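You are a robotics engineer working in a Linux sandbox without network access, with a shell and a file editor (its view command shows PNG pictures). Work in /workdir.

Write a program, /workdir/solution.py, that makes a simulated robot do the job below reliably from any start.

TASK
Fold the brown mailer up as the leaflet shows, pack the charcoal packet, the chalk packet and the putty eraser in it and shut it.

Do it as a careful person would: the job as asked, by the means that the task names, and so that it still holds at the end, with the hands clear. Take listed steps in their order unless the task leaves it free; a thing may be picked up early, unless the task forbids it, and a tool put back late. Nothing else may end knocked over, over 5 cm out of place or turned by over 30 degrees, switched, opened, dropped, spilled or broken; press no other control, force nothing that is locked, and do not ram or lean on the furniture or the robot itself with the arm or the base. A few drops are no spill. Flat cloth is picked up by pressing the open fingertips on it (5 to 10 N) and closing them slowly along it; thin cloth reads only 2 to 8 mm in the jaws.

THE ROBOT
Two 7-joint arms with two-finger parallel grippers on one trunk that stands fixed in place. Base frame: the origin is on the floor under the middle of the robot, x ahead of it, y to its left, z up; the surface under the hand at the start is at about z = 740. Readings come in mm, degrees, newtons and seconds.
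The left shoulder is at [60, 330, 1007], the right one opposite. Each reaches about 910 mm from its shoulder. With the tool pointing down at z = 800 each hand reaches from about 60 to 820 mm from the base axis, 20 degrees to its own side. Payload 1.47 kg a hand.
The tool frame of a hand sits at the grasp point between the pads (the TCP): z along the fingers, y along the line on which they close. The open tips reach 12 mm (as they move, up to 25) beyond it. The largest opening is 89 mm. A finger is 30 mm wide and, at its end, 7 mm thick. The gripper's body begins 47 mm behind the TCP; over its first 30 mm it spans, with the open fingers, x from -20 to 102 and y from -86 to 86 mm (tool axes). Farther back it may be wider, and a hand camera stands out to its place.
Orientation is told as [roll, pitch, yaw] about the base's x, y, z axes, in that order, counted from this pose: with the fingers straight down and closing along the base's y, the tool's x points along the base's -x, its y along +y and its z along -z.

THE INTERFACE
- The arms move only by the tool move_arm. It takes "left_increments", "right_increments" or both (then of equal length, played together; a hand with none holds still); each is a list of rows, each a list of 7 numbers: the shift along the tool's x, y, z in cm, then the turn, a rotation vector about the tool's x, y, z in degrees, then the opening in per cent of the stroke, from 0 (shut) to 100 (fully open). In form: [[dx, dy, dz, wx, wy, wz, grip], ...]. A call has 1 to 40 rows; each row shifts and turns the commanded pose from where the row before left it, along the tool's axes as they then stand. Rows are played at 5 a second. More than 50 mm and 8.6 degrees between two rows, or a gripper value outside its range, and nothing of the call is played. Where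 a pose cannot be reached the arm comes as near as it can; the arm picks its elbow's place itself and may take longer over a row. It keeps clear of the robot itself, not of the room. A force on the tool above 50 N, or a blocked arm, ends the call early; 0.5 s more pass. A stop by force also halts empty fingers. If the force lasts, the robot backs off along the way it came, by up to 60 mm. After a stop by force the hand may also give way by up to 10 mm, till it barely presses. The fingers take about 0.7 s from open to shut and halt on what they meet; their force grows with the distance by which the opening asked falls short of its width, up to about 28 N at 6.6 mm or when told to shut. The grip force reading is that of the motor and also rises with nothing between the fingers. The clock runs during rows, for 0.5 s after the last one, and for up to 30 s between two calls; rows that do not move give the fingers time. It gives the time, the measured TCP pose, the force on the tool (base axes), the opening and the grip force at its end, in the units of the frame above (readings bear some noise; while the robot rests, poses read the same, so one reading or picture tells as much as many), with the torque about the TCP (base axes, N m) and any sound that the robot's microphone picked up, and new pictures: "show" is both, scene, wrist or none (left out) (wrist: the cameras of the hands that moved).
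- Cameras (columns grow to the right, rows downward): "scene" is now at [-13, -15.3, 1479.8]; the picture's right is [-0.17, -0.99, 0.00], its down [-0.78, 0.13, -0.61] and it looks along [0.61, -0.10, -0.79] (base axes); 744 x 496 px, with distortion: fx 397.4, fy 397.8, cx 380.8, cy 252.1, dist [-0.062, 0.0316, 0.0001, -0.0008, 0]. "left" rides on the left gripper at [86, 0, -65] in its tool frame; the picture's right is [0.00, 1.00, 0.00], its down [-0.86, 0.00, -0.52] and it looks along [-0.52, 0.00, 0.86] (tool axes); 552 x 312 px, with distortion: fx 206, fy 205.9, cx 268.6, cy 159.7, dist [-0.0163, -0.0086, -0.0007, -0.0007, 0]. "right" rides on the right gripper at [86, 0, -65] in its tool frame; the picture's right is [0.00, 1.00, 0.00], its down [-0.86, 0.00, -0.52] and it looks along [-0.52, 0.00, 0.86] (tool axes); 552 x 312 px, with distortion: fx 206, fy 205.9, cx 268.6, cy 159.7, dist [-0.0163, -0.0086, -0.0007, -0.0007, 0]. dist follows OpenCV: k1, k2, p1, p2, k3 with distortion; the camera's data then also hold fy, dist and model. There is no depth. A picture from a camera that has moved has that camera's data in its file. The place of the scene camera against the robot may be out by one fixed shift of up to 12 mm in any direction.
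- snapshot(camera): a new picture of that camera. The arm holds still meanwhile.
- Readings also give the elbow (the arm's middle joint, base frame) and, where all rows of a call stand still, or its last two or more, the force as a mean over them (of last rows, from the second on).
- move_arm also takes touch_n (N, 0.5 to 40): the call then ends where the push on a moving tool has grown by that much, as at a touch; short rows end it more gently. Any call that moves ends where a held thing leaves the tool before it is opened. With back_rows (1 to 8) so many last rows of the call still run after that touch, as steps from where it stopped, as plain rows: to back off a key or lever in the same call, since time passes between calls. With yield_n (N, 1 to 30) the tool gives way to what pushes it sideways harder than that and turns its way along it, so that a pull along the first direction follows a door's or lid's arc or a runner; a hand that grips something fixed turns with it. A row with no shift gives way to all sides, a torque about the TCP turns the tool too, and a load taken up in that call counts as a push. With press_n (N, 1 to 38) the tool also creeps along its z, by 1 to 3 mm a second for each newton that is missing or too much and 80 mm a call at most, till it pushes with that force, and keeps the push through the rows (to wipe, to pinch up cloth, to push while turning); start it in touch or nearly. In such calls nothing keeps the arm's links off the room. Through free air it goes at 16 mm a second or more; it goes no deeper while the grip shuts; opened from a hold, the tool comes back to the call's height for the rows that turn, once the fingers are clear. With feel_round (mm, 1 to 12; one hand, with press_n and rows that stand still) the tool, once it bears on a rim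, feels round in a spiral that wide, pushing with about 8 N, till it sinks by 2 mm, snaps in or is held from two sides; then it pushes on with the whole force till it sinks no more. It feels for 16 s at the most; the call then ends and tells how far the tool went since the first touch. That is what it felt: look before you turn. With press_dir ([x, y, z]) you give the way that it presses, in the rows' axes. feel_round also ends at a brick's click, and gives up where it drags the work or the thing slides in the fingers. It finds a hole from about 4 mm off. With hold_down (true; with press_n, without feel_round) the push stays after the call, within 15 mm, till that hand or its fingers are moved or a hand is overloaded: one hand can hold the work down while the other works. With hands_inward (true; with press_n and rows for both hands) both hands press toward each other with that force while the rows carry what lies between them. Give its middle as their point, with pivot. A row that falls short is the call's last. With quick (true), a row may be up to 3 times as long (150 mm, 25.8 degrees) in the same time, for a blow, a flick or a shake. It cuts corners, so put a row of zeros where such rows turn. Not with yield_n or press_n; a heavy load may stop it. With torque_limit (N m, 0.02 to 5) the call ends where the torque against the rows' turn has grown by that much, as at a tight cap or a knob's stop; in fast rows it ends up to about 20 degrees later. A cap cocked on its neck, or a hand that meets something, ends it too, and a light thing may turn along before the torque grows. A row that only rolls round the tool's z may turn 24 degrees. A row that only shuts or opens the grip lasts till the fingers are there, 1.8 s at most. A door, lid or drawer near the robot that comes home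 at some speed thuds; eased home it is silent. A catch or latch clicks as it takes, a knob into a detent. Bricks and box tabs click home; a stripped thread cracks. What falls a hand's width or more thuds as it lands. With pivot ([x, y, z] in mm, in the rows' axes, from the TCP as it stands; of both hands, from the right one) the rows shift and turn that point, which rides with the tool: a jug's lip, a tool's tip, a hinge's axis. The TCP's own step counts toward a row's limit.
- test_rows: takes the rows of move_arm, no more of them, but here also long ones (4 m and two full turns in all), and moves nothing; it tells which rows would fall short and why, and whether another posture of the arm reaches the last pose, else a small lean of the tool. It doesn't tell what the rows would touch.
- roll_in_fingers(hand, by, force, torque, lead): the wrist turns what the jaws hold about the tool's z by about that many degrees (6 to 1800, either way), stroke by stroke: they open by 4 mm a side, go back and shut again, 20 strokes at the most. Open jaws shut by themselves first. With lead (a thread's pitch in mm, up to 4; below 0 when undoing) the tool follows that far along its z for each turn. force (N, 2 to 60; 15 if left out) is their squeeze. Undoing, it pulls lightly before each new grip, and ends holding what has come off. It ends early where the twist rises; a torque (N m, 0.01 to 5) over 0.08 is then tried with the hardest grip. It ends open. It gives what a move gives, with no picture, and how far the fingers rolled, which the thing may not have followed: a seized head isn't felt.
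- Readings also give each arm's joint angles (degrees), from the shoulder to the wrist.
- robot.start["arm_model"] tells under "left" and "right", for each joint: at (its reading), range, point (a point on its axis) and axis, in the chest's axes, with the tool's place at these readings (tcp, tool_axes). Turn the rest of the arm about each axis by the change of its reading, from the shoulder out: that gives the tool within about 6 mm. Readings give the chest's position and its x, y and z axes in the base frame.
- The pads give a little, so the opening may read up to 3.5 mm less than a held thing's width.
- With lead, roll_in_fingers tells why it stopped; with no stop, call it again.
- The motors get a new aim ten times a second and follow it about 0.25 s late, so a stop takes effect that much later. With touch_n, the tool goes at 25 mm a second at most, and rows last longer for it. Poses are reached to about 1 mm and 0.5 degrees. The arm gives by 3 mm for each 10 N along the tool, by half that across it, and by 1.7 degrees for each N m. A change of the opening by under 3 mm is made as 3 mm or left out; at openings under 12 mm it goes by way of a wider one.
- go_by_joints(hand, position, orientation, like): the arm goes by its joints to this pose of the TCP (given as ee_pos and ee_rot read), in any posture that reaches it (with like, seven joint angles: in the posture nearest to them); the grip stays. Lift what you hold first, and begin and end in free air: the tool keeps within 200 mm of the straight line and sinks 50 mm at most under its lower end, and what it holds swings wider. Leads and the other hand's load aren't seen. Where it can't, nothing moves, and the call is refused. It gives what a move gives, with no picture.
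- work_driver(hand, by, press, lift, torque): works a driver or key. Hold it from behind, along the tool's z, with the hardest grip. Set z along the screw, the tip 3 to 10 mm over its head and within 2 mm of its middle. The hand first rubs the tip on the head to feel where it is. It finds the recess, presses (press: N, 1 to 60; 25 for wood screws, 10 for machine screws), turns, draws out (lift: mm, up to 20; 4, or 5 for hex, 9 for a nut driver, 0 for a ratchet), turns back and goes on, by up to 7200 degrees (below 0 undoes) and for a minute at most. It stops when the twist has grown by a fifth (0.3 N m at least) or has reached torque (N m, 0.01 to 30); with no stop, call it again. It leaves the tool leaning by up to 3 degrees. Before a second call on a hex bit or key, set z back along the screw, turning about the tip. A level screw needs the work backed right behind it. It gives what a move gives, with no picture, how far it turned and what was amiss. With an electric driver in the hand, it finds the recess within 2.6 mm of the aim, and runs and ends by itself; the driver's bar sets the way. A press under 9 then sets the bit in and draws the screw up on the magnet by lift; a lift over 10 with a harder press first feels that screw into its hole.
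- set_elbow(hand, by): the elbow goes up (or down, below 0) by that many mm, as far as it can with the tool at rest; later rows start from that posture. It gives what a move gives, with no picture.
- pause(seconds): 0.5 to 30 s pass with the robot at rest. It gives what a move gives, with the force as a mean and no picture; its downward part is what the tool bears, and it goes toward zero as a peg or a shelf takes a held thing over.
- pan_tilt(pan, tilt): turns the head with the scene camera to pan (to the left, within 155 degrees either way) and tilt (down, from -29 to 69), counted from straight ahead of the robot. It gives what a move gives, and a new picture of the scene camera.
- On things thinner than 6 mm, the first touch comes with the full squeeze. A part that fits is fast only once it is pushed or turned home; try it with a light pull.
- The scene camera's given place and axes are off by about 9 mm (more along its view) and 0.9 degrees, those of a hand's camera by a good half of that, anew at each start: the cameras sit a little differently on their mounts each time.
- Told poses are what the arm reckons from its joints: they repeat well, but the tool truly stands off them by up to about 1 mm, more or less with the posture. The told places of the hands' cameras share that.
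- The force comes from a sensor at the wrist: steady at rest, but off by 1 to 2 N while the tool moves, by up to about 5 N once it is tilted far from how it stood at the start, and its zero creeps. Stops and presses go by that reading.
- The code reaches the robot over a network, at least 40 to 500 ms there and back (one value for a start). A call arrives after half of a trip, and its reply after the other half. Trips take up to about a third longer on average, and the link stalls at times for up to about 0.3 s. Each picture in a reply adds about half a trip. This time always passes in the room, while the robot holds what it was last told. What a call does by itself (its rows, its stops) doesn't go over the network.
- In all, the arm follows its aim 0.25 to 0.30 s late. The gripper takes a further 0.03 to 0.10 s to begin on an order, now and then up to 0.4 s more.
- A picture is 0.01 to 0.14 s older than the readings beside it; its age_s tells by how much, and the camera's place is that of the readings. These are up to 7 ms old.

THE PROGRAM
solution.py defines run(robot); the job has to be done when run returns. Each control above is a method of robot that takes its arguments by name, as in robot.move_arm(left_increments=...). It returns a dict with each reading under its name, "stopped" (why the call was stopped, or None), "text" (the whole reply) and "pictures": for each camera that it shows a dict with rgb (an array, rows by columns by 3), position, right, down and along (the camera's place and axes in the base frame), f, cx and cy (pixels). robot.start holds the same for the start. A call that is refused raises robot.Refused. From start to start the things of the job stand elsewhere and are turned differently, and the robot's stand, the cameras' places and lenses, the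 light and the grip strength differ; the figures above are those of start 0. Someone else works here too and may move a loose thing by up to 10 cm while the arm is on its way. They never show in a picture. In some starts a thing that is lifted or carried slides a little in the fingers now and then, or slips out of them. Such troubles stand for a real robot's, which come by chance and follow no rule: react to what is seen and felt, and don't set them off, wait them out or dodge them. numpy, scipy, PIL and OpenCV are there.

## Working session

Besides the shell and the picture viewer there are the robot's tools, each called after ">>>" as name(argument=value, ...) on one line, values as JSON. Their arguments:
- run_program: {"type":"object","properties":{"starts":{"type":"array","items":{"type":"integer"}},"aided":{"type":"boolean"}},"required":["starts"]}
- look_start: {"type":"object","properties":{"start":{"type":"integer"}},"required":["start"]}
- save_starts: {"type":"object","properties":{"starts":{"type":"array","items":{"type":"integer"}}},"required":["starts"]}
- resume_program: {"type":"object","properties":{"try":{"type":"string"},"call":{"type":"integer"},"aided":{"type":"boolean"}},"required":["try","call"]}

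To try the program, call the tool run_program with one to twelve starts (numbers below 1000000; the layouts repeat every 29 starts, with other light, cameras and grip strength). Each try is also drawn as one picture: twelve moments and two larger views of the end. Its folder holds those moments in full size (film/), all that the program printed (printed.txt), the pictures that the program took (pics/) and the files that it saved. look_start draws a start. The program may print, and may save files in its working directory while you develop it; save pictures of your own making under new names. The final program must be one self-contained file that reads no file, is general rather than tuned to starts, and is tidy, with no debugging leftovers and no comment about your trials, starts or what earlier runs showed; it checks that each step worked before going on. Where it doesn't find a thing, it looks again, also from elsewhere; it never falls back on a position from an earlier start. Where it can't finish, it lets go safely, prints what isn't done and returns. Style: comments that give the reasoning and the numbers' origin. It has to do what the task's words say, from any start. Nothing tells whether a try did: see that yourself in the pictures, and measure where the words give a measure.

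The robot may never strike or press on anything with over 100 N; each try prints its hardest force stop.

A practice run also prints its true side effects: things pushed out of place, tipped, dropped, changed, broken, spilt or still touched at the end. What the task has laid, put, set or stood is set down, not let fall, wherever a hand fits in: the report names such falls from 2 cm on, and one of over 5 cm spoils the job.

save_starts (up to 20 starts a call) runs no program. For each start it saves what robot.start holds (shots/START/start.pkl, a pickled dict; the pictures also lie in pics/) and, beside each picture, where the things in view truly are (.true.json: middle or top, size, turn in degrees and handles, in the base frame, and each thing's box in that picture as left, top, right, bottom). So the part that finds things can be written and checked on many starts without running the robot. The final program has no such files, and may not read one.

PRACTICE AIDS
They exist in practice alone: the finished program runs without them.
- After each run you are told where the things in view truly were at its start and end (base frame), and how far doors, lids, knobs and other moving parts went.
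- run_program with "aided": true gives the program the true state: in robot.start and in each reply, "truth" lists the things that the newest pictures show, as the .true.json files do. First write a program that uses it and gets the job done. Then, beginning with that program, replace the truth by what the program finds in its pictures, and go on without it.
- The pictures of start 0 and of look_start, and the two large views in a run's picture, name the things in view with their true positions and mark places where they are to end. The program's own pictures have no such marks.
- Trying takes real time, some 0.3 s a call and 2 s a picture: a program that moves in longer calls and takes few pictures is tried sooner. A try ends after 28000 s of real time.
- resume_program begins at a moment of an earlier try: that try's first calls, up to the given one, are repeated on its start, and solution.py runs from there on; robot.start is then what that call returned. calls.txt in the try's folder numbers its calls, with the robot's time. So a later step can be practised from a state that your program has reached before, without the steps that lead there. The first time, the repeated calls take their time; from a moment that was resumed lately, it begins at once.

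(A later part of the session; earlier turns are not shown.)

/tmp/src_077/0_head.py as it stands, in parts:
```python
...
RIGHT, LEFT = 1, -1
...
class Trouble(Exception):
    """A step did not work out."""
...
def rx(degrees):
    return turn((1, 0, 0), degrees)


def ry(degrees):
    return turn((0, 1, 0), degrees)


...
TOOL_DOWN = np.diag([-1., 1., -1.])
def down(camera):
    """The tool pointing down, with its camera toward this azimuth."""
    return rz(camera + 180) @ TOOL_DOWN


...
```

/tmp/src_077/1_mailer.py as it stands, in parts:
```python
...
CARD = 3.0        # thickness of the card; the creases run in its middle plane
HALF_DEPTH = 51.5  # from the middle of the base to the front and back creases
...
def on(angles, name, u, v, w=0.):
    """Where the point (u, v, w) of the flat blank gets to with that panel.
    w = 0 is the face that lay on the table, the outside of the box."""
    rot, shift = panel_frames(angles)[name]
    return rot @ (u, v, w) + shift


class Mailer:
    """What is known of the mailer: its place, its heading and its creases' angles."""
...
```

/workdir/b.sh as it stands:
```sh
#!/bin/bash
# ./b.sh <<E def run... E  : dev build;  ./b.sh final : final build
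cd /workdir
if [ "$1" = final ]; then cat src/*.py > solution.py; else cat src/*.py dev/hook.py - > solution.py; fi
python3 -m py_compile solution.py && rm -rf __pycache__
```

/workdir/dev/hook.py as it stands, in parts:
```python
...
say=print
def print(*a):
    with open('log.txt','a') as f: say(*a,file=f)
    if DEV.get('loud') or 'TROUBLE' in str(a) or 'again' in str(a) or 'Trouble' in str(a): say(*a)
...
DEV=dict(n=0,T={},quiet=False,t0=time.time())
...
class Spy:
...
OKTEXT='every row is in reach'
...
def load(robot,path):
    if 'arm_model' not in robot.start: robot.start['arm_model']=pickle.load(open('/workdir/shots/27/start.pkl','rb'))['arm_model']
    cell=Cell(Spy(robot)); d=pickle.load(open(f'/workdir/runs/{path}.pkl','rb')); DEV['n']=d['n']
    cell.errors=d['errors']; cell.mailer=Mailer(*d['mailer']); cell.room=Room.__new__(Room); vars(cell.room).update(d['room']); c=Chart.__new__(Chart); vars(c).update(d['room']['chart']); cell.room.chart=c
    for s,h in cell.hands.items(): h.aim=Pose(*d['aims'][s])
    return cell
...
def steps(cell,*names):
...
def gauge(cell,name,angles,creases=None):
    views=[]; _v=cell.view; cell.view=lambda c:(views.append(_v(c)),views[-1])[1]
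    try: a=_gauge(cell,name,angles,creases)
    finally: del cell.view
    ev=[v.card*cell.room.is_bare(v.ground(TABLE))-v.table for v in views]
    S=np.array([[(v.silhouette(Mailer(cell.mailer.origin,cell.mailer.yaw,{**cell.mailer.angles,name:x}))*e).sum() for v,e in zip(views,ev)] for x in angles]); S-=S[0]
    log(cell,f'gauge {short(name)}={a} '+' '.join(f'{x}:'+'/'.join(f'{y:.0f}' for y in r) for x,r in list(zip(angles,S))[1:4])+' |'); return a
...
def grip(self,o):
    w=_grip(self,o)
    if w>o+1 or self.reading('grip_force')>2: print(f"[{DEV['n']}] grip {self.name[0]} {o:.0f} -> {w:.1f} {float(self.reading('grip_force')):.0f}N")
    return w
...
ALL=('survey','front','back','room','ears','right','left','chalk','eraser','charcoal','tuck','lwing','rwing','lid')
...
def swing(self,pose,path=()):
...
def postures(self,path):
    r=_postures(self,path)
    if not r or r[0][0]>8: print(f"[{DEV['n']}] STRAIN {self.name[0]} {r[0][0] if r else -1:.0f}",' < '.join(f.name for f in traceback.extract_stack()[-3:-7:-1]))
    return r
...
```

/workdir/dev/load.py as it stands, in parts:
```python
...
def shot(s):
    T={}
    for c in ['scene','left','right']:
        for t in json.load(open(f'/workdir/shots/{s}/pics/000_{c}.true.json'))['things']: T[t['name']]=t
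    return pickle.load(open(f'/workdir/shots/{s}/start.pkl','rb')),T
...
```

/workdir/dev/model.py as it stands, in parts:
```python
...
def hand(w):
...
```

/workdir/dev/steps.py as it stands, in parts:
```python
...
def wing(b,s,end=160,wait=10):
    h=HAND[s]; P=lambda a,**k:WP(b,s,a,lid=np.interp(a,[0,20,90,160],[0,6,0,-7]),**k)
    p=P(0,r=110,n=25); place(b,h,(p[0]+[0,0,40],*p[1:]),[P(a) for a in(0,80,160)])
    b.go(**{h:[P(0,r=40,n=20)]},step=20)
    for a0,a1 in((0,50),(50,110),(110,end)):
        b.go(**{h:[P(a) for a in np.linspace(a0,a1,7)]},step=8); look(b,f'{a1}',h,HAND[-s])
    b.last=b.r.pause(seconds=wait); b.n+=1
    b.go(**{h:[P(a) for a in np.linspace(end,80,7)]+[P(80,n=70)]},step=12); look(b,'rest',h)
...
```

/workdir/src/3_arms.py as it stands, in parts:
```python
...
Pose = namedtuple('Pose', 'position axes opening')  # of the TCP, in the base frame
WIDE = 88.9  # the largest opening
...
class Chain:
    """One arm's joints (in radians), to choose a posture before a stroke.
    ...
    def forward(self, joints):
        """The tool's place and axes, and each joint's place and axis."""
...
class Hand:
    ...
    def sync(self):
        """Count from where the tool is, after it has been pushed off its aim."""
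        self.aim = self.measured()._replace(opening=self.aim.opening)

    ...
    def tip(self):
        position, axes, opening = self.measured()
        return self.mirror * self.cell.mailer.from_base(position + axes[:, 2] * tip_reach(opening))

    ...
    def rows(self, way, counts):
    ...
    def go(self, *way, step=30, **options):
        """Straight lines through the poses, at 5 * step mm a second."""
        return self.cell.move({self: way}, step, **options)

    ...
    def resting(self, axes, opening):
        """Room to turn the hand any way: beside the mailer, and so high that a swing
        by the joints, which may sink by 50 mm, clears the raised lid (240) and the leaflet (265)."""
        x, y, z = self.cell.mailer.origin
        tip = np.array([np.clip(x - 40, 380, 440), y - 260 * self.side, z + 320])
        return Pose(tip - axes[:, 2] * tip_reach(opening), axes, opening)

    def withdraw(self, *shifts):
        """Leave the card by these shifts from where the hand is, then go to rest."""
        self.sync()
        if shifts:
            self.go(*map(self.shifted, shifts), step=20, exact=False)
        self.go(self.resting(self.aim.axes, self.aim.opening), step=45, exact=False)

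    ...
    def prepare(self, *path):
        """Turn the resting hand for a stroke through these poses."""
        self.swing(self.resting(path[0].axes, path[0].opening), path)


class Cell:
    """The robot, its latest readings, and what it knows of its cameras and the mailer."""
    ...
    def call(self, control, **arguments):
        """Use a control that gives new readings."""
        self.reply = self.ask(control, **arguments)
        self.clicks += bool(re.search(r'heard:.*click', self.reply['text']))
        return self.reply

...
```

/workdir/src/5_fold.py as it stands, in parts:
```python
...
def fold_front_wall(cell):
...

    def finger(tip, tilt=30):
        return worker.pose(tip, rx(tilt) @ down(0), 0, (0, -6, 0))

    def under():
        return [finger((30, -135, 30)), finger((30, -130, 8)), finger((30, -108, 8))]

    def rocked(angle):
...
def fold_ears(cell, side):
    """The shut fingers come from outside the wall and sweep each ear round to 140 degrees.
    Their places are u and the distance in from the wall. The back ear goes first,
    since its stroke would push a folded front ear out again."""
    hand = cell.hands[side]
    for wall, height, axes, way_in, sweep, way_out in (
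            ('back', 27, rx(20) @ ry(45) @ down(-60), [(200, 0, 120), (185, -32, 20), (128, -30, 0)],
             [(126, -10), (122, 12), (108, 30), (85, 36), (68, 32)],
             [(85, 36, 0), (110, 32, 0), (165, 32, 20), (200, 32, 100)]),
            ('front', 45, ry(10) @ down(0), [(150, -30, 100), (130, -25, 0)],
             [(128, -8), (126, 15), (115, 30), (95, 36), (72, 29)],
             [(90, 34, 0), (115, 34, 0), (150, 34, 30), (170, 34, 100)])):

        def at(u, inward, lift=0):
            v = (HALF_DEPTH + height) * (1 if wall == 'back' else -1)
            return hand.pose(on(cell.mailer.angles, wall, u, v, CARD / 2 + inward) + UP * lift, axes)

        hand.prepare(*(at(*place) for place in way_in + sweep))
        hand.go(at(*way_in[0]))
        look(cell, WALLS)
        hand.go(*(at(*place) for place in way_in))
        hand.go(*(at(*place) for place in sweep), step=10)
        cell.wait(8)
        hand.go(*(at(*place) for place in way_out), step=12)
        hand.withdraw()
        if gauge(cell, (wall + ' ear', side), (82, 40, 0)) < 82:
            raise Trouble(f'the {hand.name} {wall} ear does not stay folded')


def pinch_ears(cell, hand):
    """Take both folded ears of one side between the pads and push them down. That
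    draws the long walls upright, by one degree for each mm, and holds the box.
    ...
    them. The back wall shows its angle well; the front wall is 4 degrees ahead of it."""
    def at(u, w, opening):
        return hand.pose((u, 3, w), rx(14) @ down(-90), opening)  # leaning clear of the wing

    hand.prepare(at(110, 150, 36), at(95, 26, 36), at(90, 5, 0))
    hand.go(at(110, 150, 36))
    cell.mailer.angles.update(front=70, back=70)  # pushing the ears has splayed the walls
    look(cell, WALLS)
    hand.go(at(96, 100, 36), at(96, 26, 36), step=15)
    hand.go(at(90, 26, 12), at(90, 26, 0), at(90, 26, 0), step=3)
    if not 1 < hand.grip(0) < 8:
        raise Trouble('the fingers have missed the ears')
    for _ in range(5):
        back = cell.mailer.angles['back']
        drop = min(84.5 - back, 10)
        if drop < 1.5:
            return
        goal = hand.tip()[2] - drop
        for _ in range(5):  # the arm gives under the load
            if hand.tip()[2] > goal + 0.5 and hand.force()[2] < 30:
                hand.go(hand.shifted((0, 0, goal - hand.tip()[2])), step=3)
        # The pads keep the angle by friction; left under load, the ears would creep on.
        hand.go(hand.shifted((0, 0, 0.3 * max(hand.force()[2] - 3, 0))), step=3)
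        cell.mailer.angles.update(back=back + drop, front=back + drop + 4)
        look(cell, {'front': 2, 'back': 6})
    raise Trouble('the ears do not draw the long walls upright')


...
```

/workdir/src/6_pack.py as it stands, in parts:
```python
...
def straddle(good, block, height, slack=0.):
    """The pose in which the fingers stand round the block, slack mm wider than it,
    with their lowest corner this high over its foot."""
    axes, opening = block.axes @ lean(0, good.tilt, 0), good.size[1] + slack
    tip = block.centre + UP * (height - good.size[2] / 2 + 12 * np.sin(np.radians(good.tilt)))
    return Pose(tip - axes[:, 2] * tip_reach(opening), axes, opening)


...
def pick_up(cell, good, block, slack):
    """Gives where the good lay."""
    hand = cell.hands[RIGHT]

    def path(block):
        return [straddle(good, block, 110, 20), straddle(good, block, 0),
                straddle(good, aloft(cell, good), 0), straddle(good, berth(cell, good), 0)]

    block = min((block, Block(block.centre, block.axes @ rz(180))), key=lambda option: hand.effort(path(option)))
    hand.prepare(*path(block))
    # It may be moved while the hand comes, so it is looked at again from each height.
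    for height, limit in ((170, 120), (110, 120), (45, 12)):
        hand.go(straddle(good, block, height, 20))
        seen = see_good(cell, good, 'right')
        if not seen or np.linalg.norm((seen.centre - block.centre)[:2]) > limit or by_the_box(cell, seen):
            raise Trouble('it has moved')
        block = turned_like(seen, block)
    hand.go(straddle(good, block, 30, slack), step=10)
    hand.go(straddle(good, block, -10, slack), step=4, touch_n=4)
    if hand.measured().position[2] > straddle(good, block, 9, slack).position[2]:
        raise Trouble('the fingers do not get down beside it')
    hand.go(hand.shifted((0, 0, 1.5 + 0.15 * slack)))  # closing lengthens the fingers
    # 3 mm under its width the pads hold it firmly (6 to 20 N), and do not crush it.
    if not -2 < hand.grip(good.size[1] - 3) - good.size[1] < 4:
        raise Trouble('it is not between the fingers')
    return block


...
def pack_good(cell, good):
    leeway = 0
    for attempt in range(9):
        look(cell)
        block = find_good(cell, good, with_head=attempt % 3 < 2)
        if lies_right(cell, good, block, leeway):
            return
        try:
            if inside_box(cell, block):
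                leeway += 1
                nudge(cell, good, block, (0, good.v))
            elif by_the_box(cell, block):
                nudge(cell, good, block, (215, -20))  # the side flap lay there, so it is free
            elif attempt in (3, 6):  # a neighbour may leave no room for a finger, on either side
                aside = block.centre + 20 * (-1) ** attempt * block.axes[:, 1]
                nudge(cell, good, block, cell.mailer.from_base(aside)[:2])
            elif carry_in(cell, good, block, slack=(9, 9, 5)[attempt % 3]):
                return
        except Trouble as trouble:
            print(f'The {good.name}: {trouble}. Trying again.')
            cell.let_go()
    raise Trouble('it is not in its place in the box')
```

```bash
cd /workdir; echo ---7; sed -n 1,32p runs/085_start7/log.txt | cut -c1-260; echo ---21; awk '/== ears/,/== right/' runs/085_start21/log.txt | cut -c1-220
```

```text
---7
[20] grip r 0 -> 0.0 23N
[23] grip l 0 -> 0.0 22N
[29] look n224 s0.19  |  d[-0.3 -1. ] -0.3
[36] look n265 s0.20  |  d[-0.3 -0.9] -0.3
      MOVED [-1.3 -6. ] 0.8
== survey done at call 40 t=81s real=113s
[42] STRAIN r 14 swing < prepare < fold_front_wall < wrapped
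   >44 test right hand would fall short: row 3, 4, 5 (row 3: the arm would meet the robot's body; short by 6.0 mm and 3.0 degrees; another posture of the arm reaches the last pose)
   >46 test right hand would fall short: row 3, 4 (row 3: the arm would meet the robot's body; short by 4.0 mm and 2.0 degrees; another posture of the arm reaches the last pose)
   >48 test right hand would fall short: row 3, 4, 5 (row 3: the arm would meet the robot's body; short by 34.0 mm and 15.0 degrees; another posture of the arm reaches the last pose)
   >50 test right hand would fall short: row 3, 4, 5 (row 3: the arm would meet the robot's body; short by 14.0 mm and 7.0 degrees; another posture of the arm reaches the last pose)
   >52 test right hand would fall short: row 3, 4, 5 (row 3: the arm would meet the robot's body; short by 29.0 mm and 12.0 degrees; another posture of the arm reaches the last pose)
[53] TROUBLE the right arm finds no posture for its next stroke @ swing:622 < swing:1832 < prepare:630 < fold_front_wall:994 r[263.4  20.1 319.7]F[-0.2  0.1 -0.1] l[253.7  72.4 320.3]F[-0.3  0.8 -0.3]  d[-0.3 -0.8] -0.3
Trouble with the front wall: the right arm finds no posture for its next stroke.
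[57] STRAIN r 14 swing < prepare < fold_front_wall < wrapped
   >59 test right hand would fall short: row 3, 4, 5 (row 3: the arm would meet the robot's body; short by 7.0 mm and 3.0 degrees; another posture of the arm reaches the last pose)
   >61 test right hand would fall short: row 3, 4 (row 3: the arm would meet the robot's body; short by 4.0 mm and 2.0 degrees; another posture of the arm reaches the last pose)
   >63 test right hand would fall short: row 3, 4, 5 (row 3: the arm would meet the robot's body; short by 34.0 mm and 15.0 degrees; another posture of the arm reaches the last pose)
   >65 test right hand would fall short: row 3, 4, 5 (row 3: the arm would meet the robot's body; short by 14.0 mm and 7.0 degrees; another posture of the arm reaches the last pose)
   >67 test right hand would fall short: row 3, 4, 5 (row 3: the arm would meet the robot's body; short by 29.0 mm and 12.0 degrees; another posture of the arm reaches the last pose)
[68] TROUBLE the right arm finds no posture for its next stroke @ swing:622 < swing:1832 < prepare:630 < fold_front_wall:994 r[263.1  18.9 319.6]F[ 0.1 -0.   0.1] l[253.7  72.4 320.3]F[-0.1  0.8 -0.1]  d[-0.3 -0.8] -0.3
Trouble with the front wall: the right arm finds no posture for its next stroke.
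[72] STRAIN r 14 swing < prepare < fold_front_wall < wrapped
   >74 test right hand would fall short: row 3, 4, 5 (row 3: the arm would meet the robot's body; short by 6.0 mm and 3.0 degrees; another posture of the arm reaches the last pose)
   >76 test right hand would fall short: row 3, 4 (row 3: the arm would meet the robot's body; short by 4.0 mm and 2.0 degrees; another posture of the arm reaches the last pose)
   >78 test right hand would fall short: row 3, 4 (row 3: the arm would meet the robot's body; short by 34.0 mm and 15.0 degrees; another posture of the arm reaches the last pose)
   >80 test right hand would fall short: row 3, 4, 5 (row 3: the arm would meet the robot's body; short by 14.0 mm and 7.0 degrees; another posture of the arm reaches the last pose)
   >82 test right hand would fall short: row 3, 4, 5 (row 3: the arm would meet the robot's body; short by 29.0 mm and 12.0 degrees; another posture of the arm reaches the last pose)
[83] TROUBLE the right arm finds no posture for its next stroke @ swing:622 < swing:1832 < prepare:630 < fold_front_wall:994 r[264.2  19.  320. ]F[-0.  -0.1 -0.2] l[253.8  72.3 320.3]F[-0.3  0.6 -0.2]  d[-0.3 -0.8] -0.3
Trouble with the front wall: the right arm finds no posture for its next stroke.
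---21
== ears done at call 184 t=417s real=681s
[191] look n415 s0.23  | B70 F70 Lbe81 Lfe82 d[ 0.7 -0.8] 0.1
      MOVED [ 5.4 -2.3] -0.1
[194] grip l 0 -> 3.3 25N
[200] look n319 s0.23  | B76 F75 Lbe87 Lfe80 d[ 0.7 -1.1] 0.3
      MOVED [1.4 3.3] 2.7
[206] look n325 s0.20  | B86 F76 Lbe87 Lfe76 d[ 0.6 -1.1] 0.2
[212] look n246 s0.21  | B86 F76 Lbe86 Lfe75 d[ 0.7 -1.4] -0.2
[216] held r[69.  20.5 29.9]F[ 1.3 -1.3  0. ] l[92.8  8.2  8.4]F[1.9 0.7 2.3] B86 Rbe158 Lbe90 Lfe78 d[-3.3 -5.7] -3.2
[221] gauge Rbe=82 40:-118/0/0 0:-223/-471/0 | B86 F74 Rbe94 Lbe89 Lfe75 d[-0.9  1.6] -0.6
[227] look n294 s0.23  | B86 F74 Lbe89 Lfe75 d[ 0.5 -0.8] 0.1
[231] held r[ 71.1 -35.9  53.3]F[ 0.2  0.3 -0.2] l[90.3  7.9  8.3]F[ 0.  -0.5  1. ] B87 F86 Rbe94 Lbe75 Lfe52 d[10.1 23.2] 14.3
[236] gauge Rfe=82 40:0/0/0 0:0/0/0 | B87 F85 Rbe94 Lbe75 Lfe53 d[-1.1 -0.3] 0.0
[236] STRAIN r 18 swing < prepare < fold_side_wall < fold_right_end
[244] look n296 s0.24 F~74 | B86 F79 Ro3 Rt6 Ri6 Lbe71 Lfe66 d[ 1.6 -0.8] 0.0
      MOVED [0.3 5.8] 3.5
[259] TROUBLE the right side wall does not lock @ fold_side_wall:1171 < fold_right_end:1214 r[84.1  2.2 23.7]F[ 0.1 -0.2  0.3] l[102.3   9.9   9. ]F[-0.3 -0.3  0.8] B86 F78 Ro3 Rt6 Rbe90 Rfe2 Lbe71 Lfe68 d[ 1.3 -1.5] -0.
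Trouble with the right end: the right side wall does not lock.
[271] look n409 s0.47 F~69 | B80 F78 Lbe72 Lfe68 d[ 2.2 -1. ] -0.1
[274] grip l 0 -> 3.3 25N
[281] look n359 s0.37 F~88 | B83 F83 Rbe90 Lbe89 Lfe89 d[ 0.7 -0.8] 0.3
[282] grip r 0 -> 0.0 22N
[288] look n234 s0.22 F~88 | B83 F83 Ri5 Lbe90 Lfe90 d[ 1.5 -1.4] 0.0
[292] held r[69.2 22.9 31. ]F[ 1.4 -0.4 -0.2] l[89.6  2.7 20. ]F[ 1.3 -0.4  5.1] B84 F84 Ro3 Rt6 Rbe146 Lbe91 Lfe91 d[-0.1 -1.5] -0.6
[297] gauge Rbe=82 40:-114/-102/0 0:-186/-590/0 | B84 F84 Rbe94 Lbe90 Lfe91 d[ 0.7 -0.7] 0.3
[303] look n294 s0.27 F~88 | B84 F84 Lbe90 Lfe90 d[ 0.8 -0.8] 0.3
[307] held r[ 70.8 -24.   47. ]F[0.9 0.1 0.2] l[89.4  2.2 18.9]F[ 1.4 -0.8  3.9] B85 F85 Ro5 Rbe94 Rfe144 Lbe90 Lfe91 d[ 0.1 -1.2] -0.1
[312] gauge Rfe=82 40:0/0/0 0:0/0/0 | B85 F85 Rbe94 Rfe85 Lbe90 Lfe90 d[ 0.8 -1.1] 0.3
[312] STRAIN r 18 swing < prepare < fold_side_wall < fold_right_end
[320] look n318 s0.31 F~88 Ri~4 | B85 F85 Ro17 Rt8 Ri7 Lbe90 Lfe90 d[ 2.7 -1.4] -0.1
   >324 move heard: click
== right done at call 331 t=736s real=1416s
```

```bash
cd /workdir && echo ---28; awk '/== chalk/,0' runs/085_start28/log.txt | head -24 | cut -c1-260; echo ...; awk '/== chalk/,/== eraser/' runs/085_start28/log.txt | tail -14 | cut -c1-220; echo ---21; awk '/== chalk/,0' runs/085_start21/log.txt | head -10 | cut -c1-260; head -8 runs/085_start21/log.txt | cut -c1-200
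```

```text
---28
== chalk done at call 323 t=644s real=1192s
[326] look n459 s0.57  | F90 Ro90 Rt86 Ri94 Lo90 Lt88 Li91 d[-1.6  1.2] -0.5
[328] fit putty (0, 1, 5) None None
[334] fit putty (0, 1, 2, 5) None None
[340] fit putty (0, 1, 5) err[3.2 0.6 0. ] 0.2 pitch0.0/0 [314.5 247.7  17. ]
   >344 move right hand out of reach, approached as far as the arm can: row 11 (row 11: the arm is stretched; short by 18.0 mm and 0.0 degrees)
The putty eraser: a pose was out of reach. Trying again.
[349] look n287 s0.44  | Ro90 Rt86 Ri94 Lo90 Lt88 Li91 Lfe90 d[-0.2  0.3] -0.4
[351] fit putty (0, 1, 5) None None
[356] fit putty (0, 1, 2, 5) None None
[362] fit putty (0, 1, 5) err[3.4 0.7 0. ] 0.3 pitch0.0/0 [315.5 247.4  17. ]
   >366 move right hand out of reach, approached as far as the arm can: row 11 (row 11: the arm is stretched; short by 19.0 mm and 0.0 degrees)
The putty eraser: a pose was out of reach. Trying again.
[371] look n290 s0.41  | Ro90 Rt86 Ri94 Lo90 Lt88 Li91 Lfe90 d[-0.2  0.1] -0.4
[376] fit putty (0, 1, 2, 5) None None
[382] fit putty (0, 1, 2, 5) None None
[385] fit putty (0, 1, 2, 5) err[ 3.7  0.  -6.8] 0.9 pitch0.0/0 [316.1 247.5  10.2]
   >389 move right hand out of reach, approached as far as the arm can: row 11 (row 11: the arm is stretched; short by 15.0 mm and 0.0 degrees)
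The putty eraser: a pose was out of reach. Trying again.
[394] look n301 s0.42  | Ro90 Rt86 Ri94 Lo90 Lt88 Li91 Lfe90 d[-0.2  0. ] -0.4
[396] fit putty (0, 1, 5) None None
[401] fit putty (0, 1, 2, 5) None None
[407] fit putty (0, 1, 5) err[3.4 0.7 0. ] 0.3 pitch0.0/0 [315.7 247.   17. ]
[408] grip r 0 -> 0.0 22N
...
[636] look n291 s0.44  | Ro90 Rt86 Ri94 Lo90 Lt88 Li91 Lfe90 d[-0.3  0.2] -0.5
[638] fit putty (0, 1, 5) err[3.4 1.7 0. ] 1.1 pitch0.0/0 [338.8 253.7  17. ]
[639] grip r 0 -> 0.0 23N
[652] look n431 s0.61  | Ro90 Rt86 Ri94 Lo90 Lt88 Li91 d[-0.9  0.9] -0.4
[654] fit putty (0, 1, 5) err[3.7 0.3 0. ] 0.5 pitch0.0/0 [358.2 263.1  17. ]
[654] STRAIN r -1 <lambda> < pick_up < carry_in < pack_good
[660] fit putty (0, 1, 2, 5) err[ 1.8 -1.2 -1.8] 0.5 pitch0.0/0 [359.7 261.2  15.2]
[663] fit putty (0, 1, 2, 5) err[ 2.  -0.5 -1.5] 1.2 pitch0.0/0 [359.  261.4  15.5]
[666] fit putty (0, 1, 2, 5) err[ 1.9 -0.5 -1.4] 0.9 pitch0.0/0 [359.  261.3  15.6]
[670] grip r 49 -> 51.5 8N
[674] look n324 s0.48  | B89 F90 Ro90 Rt86 Ri94 Li91 d[-0.6  0.6] -0.1
[677] fit putty (0, 1, 2, 4) err[ 2.6 -0.7 -1.1] -0.4 pitch0.1/0 [  1.2 -18.1 100.9]
[683] fit putty (0, 1, 5) err[ 0.1 -0.7  0. ] 1.1 pitch0.0/0 [ -0.7 -10.7  27. ]
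== eraser done at call 685 t=1210s real=1790s
---21
== chalk done at call 395 t=859s real=1596s
[398] look n367 s0.47  | Ro90 Rt82 Ri97 Rfe90 Lo90 Lt85 Li95 d[0. 1.] -0.4
[400] fit putty (0, 1, 5) err[0.3 2.1 0. ] -1.4 pitch0.0/0 [329.1  79.7  17. ]
[400] STRAIN r 8 <lambda> < pick_up < carry_in < pack_good
   >404 move right hand out of reach, approached as far as the arm can: row 10 (row 10: the arm is stretched; short by 18.0 mm and 0.0 degrees)
The putty eraser: a pose was out of reach. Trying again.
[409] look n224 s0.44  | Ro90 Rt82 Ri97 Rfe90 Lo90 Lt85 Li95 d[0.2 1.1] -0.4
[411] fit putty (0, 1, 5) err[0.6 2.  0. ] -0.9 pitch0.0/0 [329.5  80.   17. ]
[411] STRAIN r 9 <lambda> < pick_up < carry_in < pack_good
   >414 move right hand out of reach, approached as far as the arm can: row 10 (row 10: the arm is stretched; short by 18.0 mm and 0.0 degrees)
[20] grip r 0 -> 0.0 23N
[23] grip l 0 -> 0.0 22N
[29] look n272 s0.21  |  d[ 1.1 -0.1] -0.2
[36] look n264 s0.21  |  d[ 0.9 -0.5] 0.0
      MOVED [-9.8  1.7] -2.5
[43] look n271 s0.20  |  d[ 0.9 -0.5] 0.1
== survey done at call 47 t=100s real=149s
[49] STRAIN r 12 swing < prepare < fold_front_wall < wrapped
```

View /workdir/runs/085_start21/film.png

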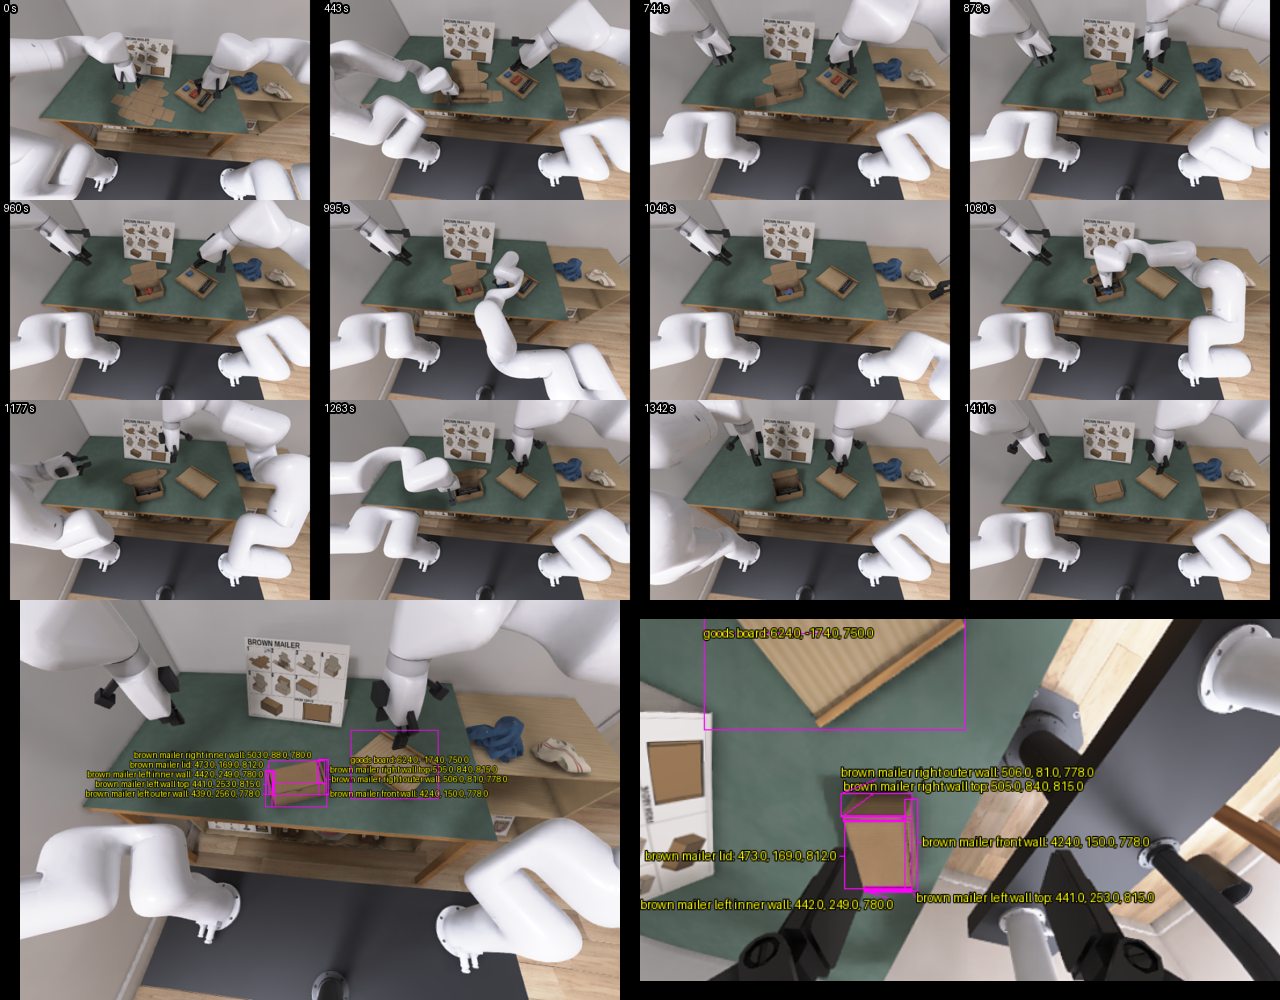

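```bash
cd /workdir && for r in runs/084_* runs/085_*; do echo -n "$r: "; awk '/== ears/,/held/' $r/log.txt | grep look | sed -E 's/.*s[0-9.]+ ([^|]*)\| (B[0-9]+ )?(F[0-9]+)?.*d\[([^]]*)\].*/\1\2\3 (\4);/' | tr '\n' ' '; echo; done; grep -h 'gauge [RL]fe' runs/084_*/log.txt runs/085_*/log.txt | sed -E 's/^\[[0-9]+\] gauge //; s/\|.*//' | tr '\n' ';'
./b.sh <<'E'
def run(robot):
    cell=Cell(robot); worker=cell.hands[RIGHT]; holder=cell.hands[LEFT]
    holder.swing(Pose(np.array([380.,450,1060]),down(0),WIDE)); worker.grip(0)
    for x,y,yaw in ((333,191,-84),(320,200,-86),(320,150,-88),(325,240,-80),(330,110,-88)):
        cell.mailer=Mailer((x,y,740),yaw)
        for s in (0,12,24,-12):
            def finger(tip,tilt=30): return worker.pose(tip,rx(tilt)@ry(s*np.clip((tilt-8)/22,0,1))@down(0),0,(0,-6,0))
            def rocked(angle):
                hinge=np.array([0,HALF_DEPTH,CARD/2]); return finger(hinge+rx(-angle)@(on({'front':35},'front',30,-106.5)-hinge),30-angle/3)
            def folded(angle): return finger(on({'front':angle},'front',30,-106.5),np.interp(angle,(20,130),(30,8)))
            path=[finger((30,-90,120),4),finger((30,-90,5),4),finger((30,-135,30)),finger((30,-130,8)),finger((30,-108,8)),rocked(45),folded(30),folded(132)]
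            pose=worker.resting(path[0].axes,0); out=[]
            ta=Rotation.from_matrix(pose.axes@TOOL_DOWN).as_euler('xyz',degrees=True)
            for cost,j in worker.postures([pose,*path])[:3]:
                try: cell.call('go_by_joints',hand='right',position=pose.position.tolist(),orientation=ta.tolist(),like=j.tolist())
                except Trouble as e: out.append('refused'); continue
                worker.sync(); t=robot.test_rows(right_increments=worker.rows(path,[1]*len(path)))['text']
                out.append(f'{cost:.0f}:'+('OK' if OKTEXT in t else re.sub(r'.*short: |the arm would |; another.*','',t)[:90]))
                if OKTEXT in t: break
            say(x,y,yaw,s,*out)
E
```

```text
runs/084_start14:  B69 F70 (0.8 0.3);  B81 F85 (0.2 0.2);  B85 F89 (0.  0.4);  B85 F89 ( 0.2 -0.2); 
runs/084_start16:  B70 F70 (-0.2 -0.6);  B81 F84 (-0.  -0.7);  B86 F89 (-0.5 -0.6);  B87 F90 (-0.5 -0.5); 
runs/084_start18:  B70 F68 (1.3 0.8);  B80 F82 (0.5 0.6);  B85 F88 (0.3 0.7);  B86 F88 (0.3 0.3); 
runs/084_start19:  B68 F70 (1.  0.3);  B78 F83 (0.7 0.7);  B85 F90 (0.2 0.6);  B85 F90 (-0.   0.2); 
runs/084_start4:  B68 F70 ( 0.4 -0.9);  B80 F85 ( 0.3 -1.2);  B85 F90 (-0.1 -0.5);  B85 F90 (-0. -1.); 
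runs/084_start5:  B70 F70 (1.  0.9);  B79 F82 (-0.   0.3);  B85 F89 (-0.  0.);  B86 F89 (-0.5  0.3); 
runs/085_start20:  B65 F71 (-0.1 -0.4);  B75 F82 (-0.7 -0.8);  B85 F91 (-1.2 -0.4);  B85 F91 (-1.1 -1.2); 
runs/085_start21:  B70 F70 ( 0.7 -0.8);  B76 F75 ( 0.7 -1.1);  B86 F76 ( 0.6 -1.1);  B86 F76 ( 0.7 -1.4); 
runs/085_start22:  B71 F69 (-0.1  0.7);  B79 F81 (-0.7  0.3);  B85 F86 (-0.3  0.4);  B85 F87 (-0.5  0.2); 
runs/085_start24:  B69 F70 (1.4 0.4);  B79 F81 (0.1 0.6);  B85 F87 (0.2 0.4);  B85 F87 (-0.3  0.6); 
runs/085_start25:  B70 F69 (0.2 0.5);  B80 F81 (-0.1  0.3);  B87 F88 (-0.1 -0. );  B87 F88 (-0.9  0.9); 
runs/085_start27:  B69 F71 (-0.2 -0.1);  B79 F83 (-1.2  0.2);  B85 F89 (-1.8  0.4);  B86 F90 (-0.9 -0.7); 
runs/085_start28:  B68 F70 ( 0.5 -0.8);  B78 F83 (-0.  -0.8);  B85 F89 (-0.3 -0.6);  B86 F90 ( 0.1 -1. ); 
runs/085_start7: 
Lfe=82 40:0/0/8 0:0/0/-73 ;Rfe=82 40:0/0/0 0:0/-25/0 ;Lfe=82 40:0/0/1 0:0/0/-73 ;Rfe=82 40:0/0/0 0:0/-27/0 ;Lfe=82 40:0/0/2 0:0/0/-74 ;Rfe=82 40:0/0/0 0:0/-33/0 ;Lfe=82 40:0/0/0 0:0/0/-29 ;Rfe=82 40:0/0/2 0:0/-79/2 ;Lfe=82 40:0/0/1 0:0/0/-65 ;Rfe=82 40:0/0/0 0:0/-8/0 ;Lfe=82 40:0/0/3 0:0/0/-62 ;Rfe=82 40:0/0/0 0:0/0/0 ;Lfe=82 40:0/0/0 0:0/0/-82 ;Rfe=82 40:0/0/0 0:0/0/0 ;Lfe=82 40:0/0/4 0:0/0/-100 ;Rfe=82 40:0/0/0 0:0/0/0 ;Rfe=82 40:0/0/0 0:0/0/0 ;Lfe=82 40:0/0/0 0:0/0/-67 ;Rfe=82 40:0/0/0 0:0/-31/0 ;Lfe=82 40:0/0/0 0:0/0/-69 ;Rfe=82 40:0/0/0 0:0/-48/0 ;Lfe=82 40:0/0/0 0:0/0/-76 ;Rfe=82 40:0/0/0 0:0/-31/0 ;Lfe=82 40:0/0/4 0:0/0/-81 ;Rfe=82 40:0/-2/2 0:0/-33/2 ;Lfe=82 40:0/0/3 0:0/0/-64 ;Rfe=82 40:0/0/0 0:0/-26/0 ;
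```

>>> run_program(starts=[7], aided=true)

```text
start 7: the program ran to its end; ended at 155 s after 79 calls; force stops 0; side effects: none; picture: runs/086_start7/film.png
truly, at the start (base frame, mm): brown mailer middle [299.0, 194.0, 741.0], turned -82.0 degrees; charcoal packet middle [462.0, -105.0, 757.0], turned 15.0 degrees; brown mailer inside top [303.0, 195.0, 743.0], turned -82.0 degrees; chalk packet middle [480.0, -189.0, 757.0], turned 12.0 degrees; putty eraser middle [497.0, -269.0, 757.0], turned 9.0 degrees; brown mailer lid middle [472.0, 219.0, 741.0], turned to -0.0 degrees (shut 90.0, open 0.0); brown mailer left lid wing middle [455.0, 326.0, 741.0], turned to 0.0 degrees (shut 90.0, open 0.0); goods board middle [479.0, -185.0, 750.0], turned 12.0 degrees; brown mailer tuck flap middle [554.0, 231.0, 741.0], turned to -0.0 degrees (shut 90.0, open 0.0); brown mailer back wall middle [386.0, 207.0, 741.0], turned to -0.0 degrees (shut 90.0, open 0.0); brown mailer left back ear middle [369.0, 318.0, 741.0], turned to 0.0 degrees (shut 90.0, open 0.0); brown mailer right lid wing middle [486.0, 111.0, 741.0], turned to 0.0 degrees (shut 90.0, open 0.0); brown mailer right back ear middle [401.0, 95.0, 741.0], turned to 0.0 degrees (shut 90.0, open 0.0); brown mailer left outer wall middle [281.0, 323.0, 741.0], turned to -0.0 degrees (shut 90.0, open 0.0); brown mailer left wall top middle [275.0, 362.0, 741.0], turned to 0.0 degrees (shut 90.0, open 0.0); mailer leaflet middle [759.0, 194.0, 873.0], turned -88.0 degrees
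truly, at the end (base frame, mm): brown mailer middle [299.0, 194.0, 741.0], turned -82.0 degrees; charcoal packet middle [462.0, -105.0, 757.0], turned 15.0 degrees; brown mailer inside top [303.0, 195.0, 743.0], turned -82.0 degrees; chalk packet middle [480.0, -189.0, 757.0], turned 12.0 degrees; putty eraser middle [497.0, -269.0, 757.0], turned 9.0 degrees; brown mailer left inner wall middle [269.0, 401.0, 741.0], turned to 0.0 degrees (shut 90.0, open 0.0); brown mailer left back ear middle [369.0, 318.0, 741.0], turned to 0.0 degrees (shut 90.0, open 0.0); brown mailer left wall top middle [275.0, 362.0, 741.0], turned to 0.0 degrees (shut 90.0, open 0.0); brown mailer left lid wing middle [455.0, 326.0, 741.0], turned to 0.0 degrees (shut 90.0, open 0.0); goods board middle [479.0, -185.0, 750.0], turned 12.0 degrees; brown mailer left outer wall middle [281.0, 323.0, 741.0], turned to -0.0 degrees (shut 90.0, open 0.0); brown mailer right inner wall middle [329.0, -13.0, 741.0], turned to 0.0 degrees (shut 90.0, open 0.0); brown mailer right wall top middle [323.0, 26.0, 741.0], turned to 0.0 degrees (shut 90.0, open 0.0); brown mailer left front ear middle [197.0, 293.0, 741.0], turned to -0.0 degrees (shut 90.0, open 0.0); brown mailer back wall middle [386.0, 207.0, 741.0], turned to -0.0 degrees (shut 90.0, open 0.0); brown mailer lid middle [472.0, 219.0, 741.0], turned to -0.0 degrees (shut 90.0, open 0.0)
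truly, parts that move: brown mailer lid turns from 90 (shut) to 0 (open) degrees: -0 at the start, -0 to -0 on the way, -0 at the end; brown mailer left lid wing turns from 90 (shut) to 0 (open) degrees: 0 at the start, 0 to 0 on the way, 0 at the end; brown mailer tuck flap turns from 90 (shut) to 0 (open) degrees: -0 at the start, -0 to -0 on the way, -0 at the end; brown mailer back wall turns from 90 (shut) to 0 (open) degrees: -0 at the start, -0 to -0 on the way, -0 at the end; brown mailer left back ear turns from 90 (shut) to 0 (open) degrees: 0 at the start, 0 to 0 on the way, 0 at the end; brown mailer right lid wing turns from 90 (shut) to 0 (open) degrees: 0 at the start, 0 to 0 on the way, 0 at the end; brown mailer right back ear turns from 90 (shut) to 0 (open) degrees: 0 at the start, 0 to 0 on the way, 0 at the end; brown mailer left outer wall turns from 90 (shut) to 0 (open) degrees: -0 at the start, -0 to -0 on the way, -0 at the end
333 191 -84 0 14:row 3, 4, 5 (row 3: meet the robot's body; short by 6.0 mm and 3.0 degrees 15:row 3, 4 (row 3: meet the robot's body; short by 4.0 mm and 2.0 degrees 19:row 3, 4, 5 (row 3: meet the robot's body; short by 35.0 mm and 16.0 degrees
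333 191 -84 12 12:OK
333 191 -84 24 12:OK
333 191 -84 -12 15:row 3, 4, 5 (row 3: meet the robot's body; short by 13.0 mm and 6.0 degrees 15:row 3, 4, 5 (row 3: meet the robot's body; short by 7.0 mm and 4.0 degrees 19:row 3, 4, 5 (row 3: meet the robot's body; short by 39.0 mm and 19.0 degrees
320 200 -86 0 15:row 3, 4, 5 (row 3: meet the robot's body; short by 13.0 mm and 6.0 degrees 19:OK
320 200 -86 12 refused 16:row 4 (row 4: meet the robot's body; short by 20.0 mm and 0.0 degrees 18:OK
320 200 -86 24 13:OK
320 200 -86 -12 16:row 3, 4, 5, 7 (row 3: meet the robot's body; short by 21.0 mm and 10.0 degrees 19:OK
320 150 -88 0 23:row 3, 4, 5 (row 3: meet the robot's body; short by 27.0 mm and 12.0 degrees 26:row 4, 5 (row 4: meet the robot's body; short by 20.0 mm and 0.0 degrees 29:row 3, 4, 5 (row 3: meet the robot's body; short by 22.0 mm and 9.0 degrees
320 150 -88 12 21:row 5 (row 5: meet the robot's body; short by 14.0 mm and 0.0 degrees 22:OK
320 150 -88 24 19:OK
320 150 -88 -12 22:row 3, 4, 5, 7 (row 3: meet the robot's body; short by 34.0 mm and 17.0 degrees 27:row 3, 4, 5, 7 (row 3: meet the robot's body; short by 29.0 mm and 14.0 degrees 28:row 3, 4, 5, 7 (row 3: meet the robot's body; short by 12.0 mm and 6.0 degrees
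325 240 -80 0 13:row 3, 4, 5 (row 3: meet the robot's body; short by 10.0 mm and 4.0 degrees 13:row 3, 4 (row 3: meet the robot's body; short by 6.0 mm and 3.0 degrees 17:row 3, 4 (row 3: meet the robot's body; short by 34.0 mm and 15.0 degrees
325 240 -80 12 11:OK
325 240 -80 24 11:OK
325 240 -80 -12 15:row 3, 4, 5, 7 (row 3: meet the robot's body; short by 20.0 mm and 10.0 degrees 15:row 3, 4, 5, 7 (row 3: meet the other arm; short by 14.0 mm and 7.0 degrees 18:row 3, 4, 5, 7 (row 3: meet the robot's body; short by 43.0 mm and 21.0 degrees
330 110 -88 0 24:OK
330 110 -88 12 22:OK
330 110 -88 24 21:OK
330 110 -88 -12 23:row 3, 4, 5 (row 3: meet the robot's body; short by 27.0 mm and 13.0 degrees 26:row 3, 4, 5 (row 3: meet the robot's body; short by 4.0 mm and 2.0 degrees 27:row 3, 4, 5 (row 3: meet the robot's body; short by 14.0 mm and 7.0 degrees
```

```bash
cd /workdir && python3 - <<'E'
exec(open('dev/load.py').read())
st,T=shot(27); c=Chain(st,'right',1)
for j4 in (90,110,120,130,140,150,157,165):
    q=np.radians([0,40,0,j4,0,60,0]); _,_,P,_=c.forward(q); print(j4,np.linalg.norm(P[5]-P[1]).round(),np.linalg.norm(P[4]-P[0]).round())
print(np.degrees(c.limits).round())
E
cat /tmp/sw.py 2>/dev/null | head -30; grep -h 'gauge [RL][fb]e' -B1 runs/084_*/log.txt runs/085_*/log.txt | grep held | sed -E 's/.*d\[//' | tr '\n' ';'
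```

```text
90 542.0 542.0
110 472.0 472.0
120 431.0 431.0
130 388.0 388.0
140 342.0 342.0
150 293.0 293.0
157 258.0 258.0
165 217.0 217.0
[[-175.  175.]
 [-116.  118.]
 [-175.  175.]
 [  -3.  181.]
 [-175.  175.]
 [ -95.  178.]
 [-175.  175.]]
exec(open('/workdir/dev/load.py').read())
class Rb: start=pickle.load(open('/workdir/shots/27/start.pkl','rb'))
def mk(run,tag):
    cell=Cell(Rb()); f=fake(run,tag); cell.mailer,cell.room,cell.errors=f.mailer,f.room,f.errors
    d=pickle.load(open(f'/workdir/runs/{run}/state_{tag}.pkl','rb'))
    for s,h in cell.hands.items(): h.aim=Pose(*d['aims'][s])
    return cell
if __name__=='__main__':
    cell=mk('077_start17','front'); h=cell.hands[RIGHT]; path=holding(h,(190,3),lean(0,20,0),60); path=[h.resting(path[0].axes,60),*path]
    dq=np.array([-234.2,-10.5,254.2,-7.1,-48.1,3.6,38.])
    print(cell.mailer.origin,h.aim.position)
    for c,b in h.postures(path)[:4]:
        a=b-dq; print(round(c,1),b,a,h.chain.forward(np.radians(a))[0])
    b=h.postures(path)[0][1]; a=b-dq
    for t in np.linspace(0,1,11):
        p,R,J,_=h.chain.forward(np.radians(a+t*(b-a))); print(cell.mailer.from_base(p),R[:,2],cell.mailer.from_base(J[3]),cell.mailer.from_base(J[5]))
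0.9 0.5] 0.0;1.5 0.6] 0.1;-2.5  0.9] 0.8;-0.2 -0.2] -0.1;0.  0.1] 0.1;0.6 0. ] 0.0;-1.5  0.4] 0.5;-0.6 -0.9] -0.6;1.3 1.2] 0.1;2.1 1.2] 0.4;-1.1  1.3] 0.8; 0.2 -0.5] -0.3;1.1 0.7] 0.1;1.4 1.1] 0.4;-1.6  1.6] 1.1;0.1 1.1] -0.2; 1.3 -0.5] 0.2; 1.2 -0.1] 0.3;-1.3  0.5] 0.9;-0.4 -1.6] -0.2;1.3 1. ] 0.1;2.7 1.1] 0.3;-0.9  1.6] 0.8;-0.3  0.5] -0.1;-0.3 -0. ] -0.1; 0.9 -0.3] -0.1;-2.3 -0.1] 0.7;-0.9 -0.7] -0.9; 1.6 -0.6] -0.1; 1.5 -0.2] -0.1;-3.3 -5.7] -3.2;10.1 23.2] 14.3;-0.1 -1.5] -0.6; 0.1 -1.2] -0.1;0.5 0.5] 0.3;0.5 1.1] 0.2;-1.6  1.4] 1.0;-1.1 -0.2] -0.5;1.1 0.7] 0.4;1.5 1.7] 0.3;-1.8  0.7] 0.6;-0.3  0.7] -0.4;-0.3  1.9] -0.1;1.6 1.8] -0.1;-2.3  2. ] 0.7;-0.2 -0.2] -0.6;-0.2 -0.3] 0.3;-0.5 -0.1] 0.1;-1.3 -0.2] 0.4;-1.2 -0.5] -0.2; 0.9 -0.5] -0.3; 1.2 -0.1] -0.4;-1.   1.5] 0.9; 0.6 -0.8] -0.6;
```

```bash
cd /workdir && python3 - <<'E'
p='src/5_fold.py'; s=open(p).read()
def rep(a,b):
    global s
    assert s.count(a)==1,a
    s=s.replace(a,b)
rep("""    def finger(tip, tilt=30):
        return worker.pose(tip, rx(tilt) @ down(0), 0, (0, -6, 0))
""","""    def finger(tip, tilt=30):
        \"\"\"Close to the robot, the tilted wrist would meet the trunk. It then swings out to the
        right as well, in the finger's own plane, with the finger's lower corner as high as before.\"\"\"
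        aside = np.interp(cell.mailer.origin[0], (345, 385), (24, 0)) * np.interp(tilt, (8, 30), (0, 1))
        return worker.pose(tip, rx(tilt) @ ry(aside) @ down(0), 0, (0, -6, 13 * np.tan(np.radians(aside))))
""")
rep("""        hand.withdraw()
        if gauge(cell, (wall + ' ear', side), (82, 40, 0)) < 82:
            raise Trouble(f'the {hand.name} {wall} ear does not stay folded')
""","""        hand.withdraw()
        heading = cell.mailer.yaw
        if gauge(cell, (wall + ' ear', side), (82, 40, 0)) < 82:
            raise Trouble(f'the {hand.name} {wall} ear does not stay folded')
        if abs(cell.mailer.yaw - heading) > 6:  # a box that is well held turns by 1 degree
            raise Trouble(f'the box has given way instead of the {hand.name} {wall} ear')
""")
rep("""    def at(u, w, opening):
        return hand.pose((u, 3, w), rx(14) @ down(-90), opening)  # leaning clear of the wing

    hand.prepare(at(110, 150, 36), at(95, 26, 36), at(90, 5, 0))
""","""    def at(u, w, opening):
        \"\"\"Leaning clear of the wing. At v = 1.5, w = 25 the pads cover 5 mm of each ear's tip.\"\"\"
        return hand.pose((u, 1.5, w), rx(14) @ down(-90), opening)

    hand.prepare(at(110, 150, 36), at(95, 25, 36), at(90, 5, 0))
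""")
rep("""    hand.go(at(96, 100, 36), at(96, 26, 36), step=15)
    hand.go(at(90, 26, 12), at(90, 26, 0), at(90, 26, 0), step=3)
""","""    hand.go(at(96, 100, 36), at(96, 25, 36), step=15)
    hand.go(at(90, 25, 12), at(90, 25, 0), at(90, 25, 0), step=3)
""")
rep("""        back = cell.mailer.angles['back']
        drop = min(84.5 - back, 10)
        if drop < 1.5:
            return
""","""        back = cell.mailer.angles['back']
        drop = min(84.5 - back, 10)
        if drop < 1.5:
            if cell.mailer.angles['front'] < back - 5:
                raise Trouble('the front ear has slipped out of the fingers')
            return
""")
open(p,'w').write(s)
p='src/6_pack.py'; s=open(p).read()
rep("""        hand.go(straddle(good, block, height, 20))
""","""        hand.go(straddle(good, block, height, 20), exact=height < 100)  # high up, the reach is shorter
""")
rep("""            elif attempt in (3, 6):  # a neighbour may leave no room for a finger, on either side
                aside = block.centre + 20 * (-1) ** attempt * block.axes[:, 1]
""","""            elif attempt in (3, 6):  # it may lie too far away, or a neighbour leave no room for a finger
                aside = block.centre + 20 * (-1) ** attempt * block.axes[:, 1] - (15, 0, 0)
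""")
open(p,'w').write(s)
E
./b.sh <<'E'
def run(robot):
    DEV['aided']=True
    steps(Cell(Spy(robot)),*ALL)
E
```

```text
(no output)
```

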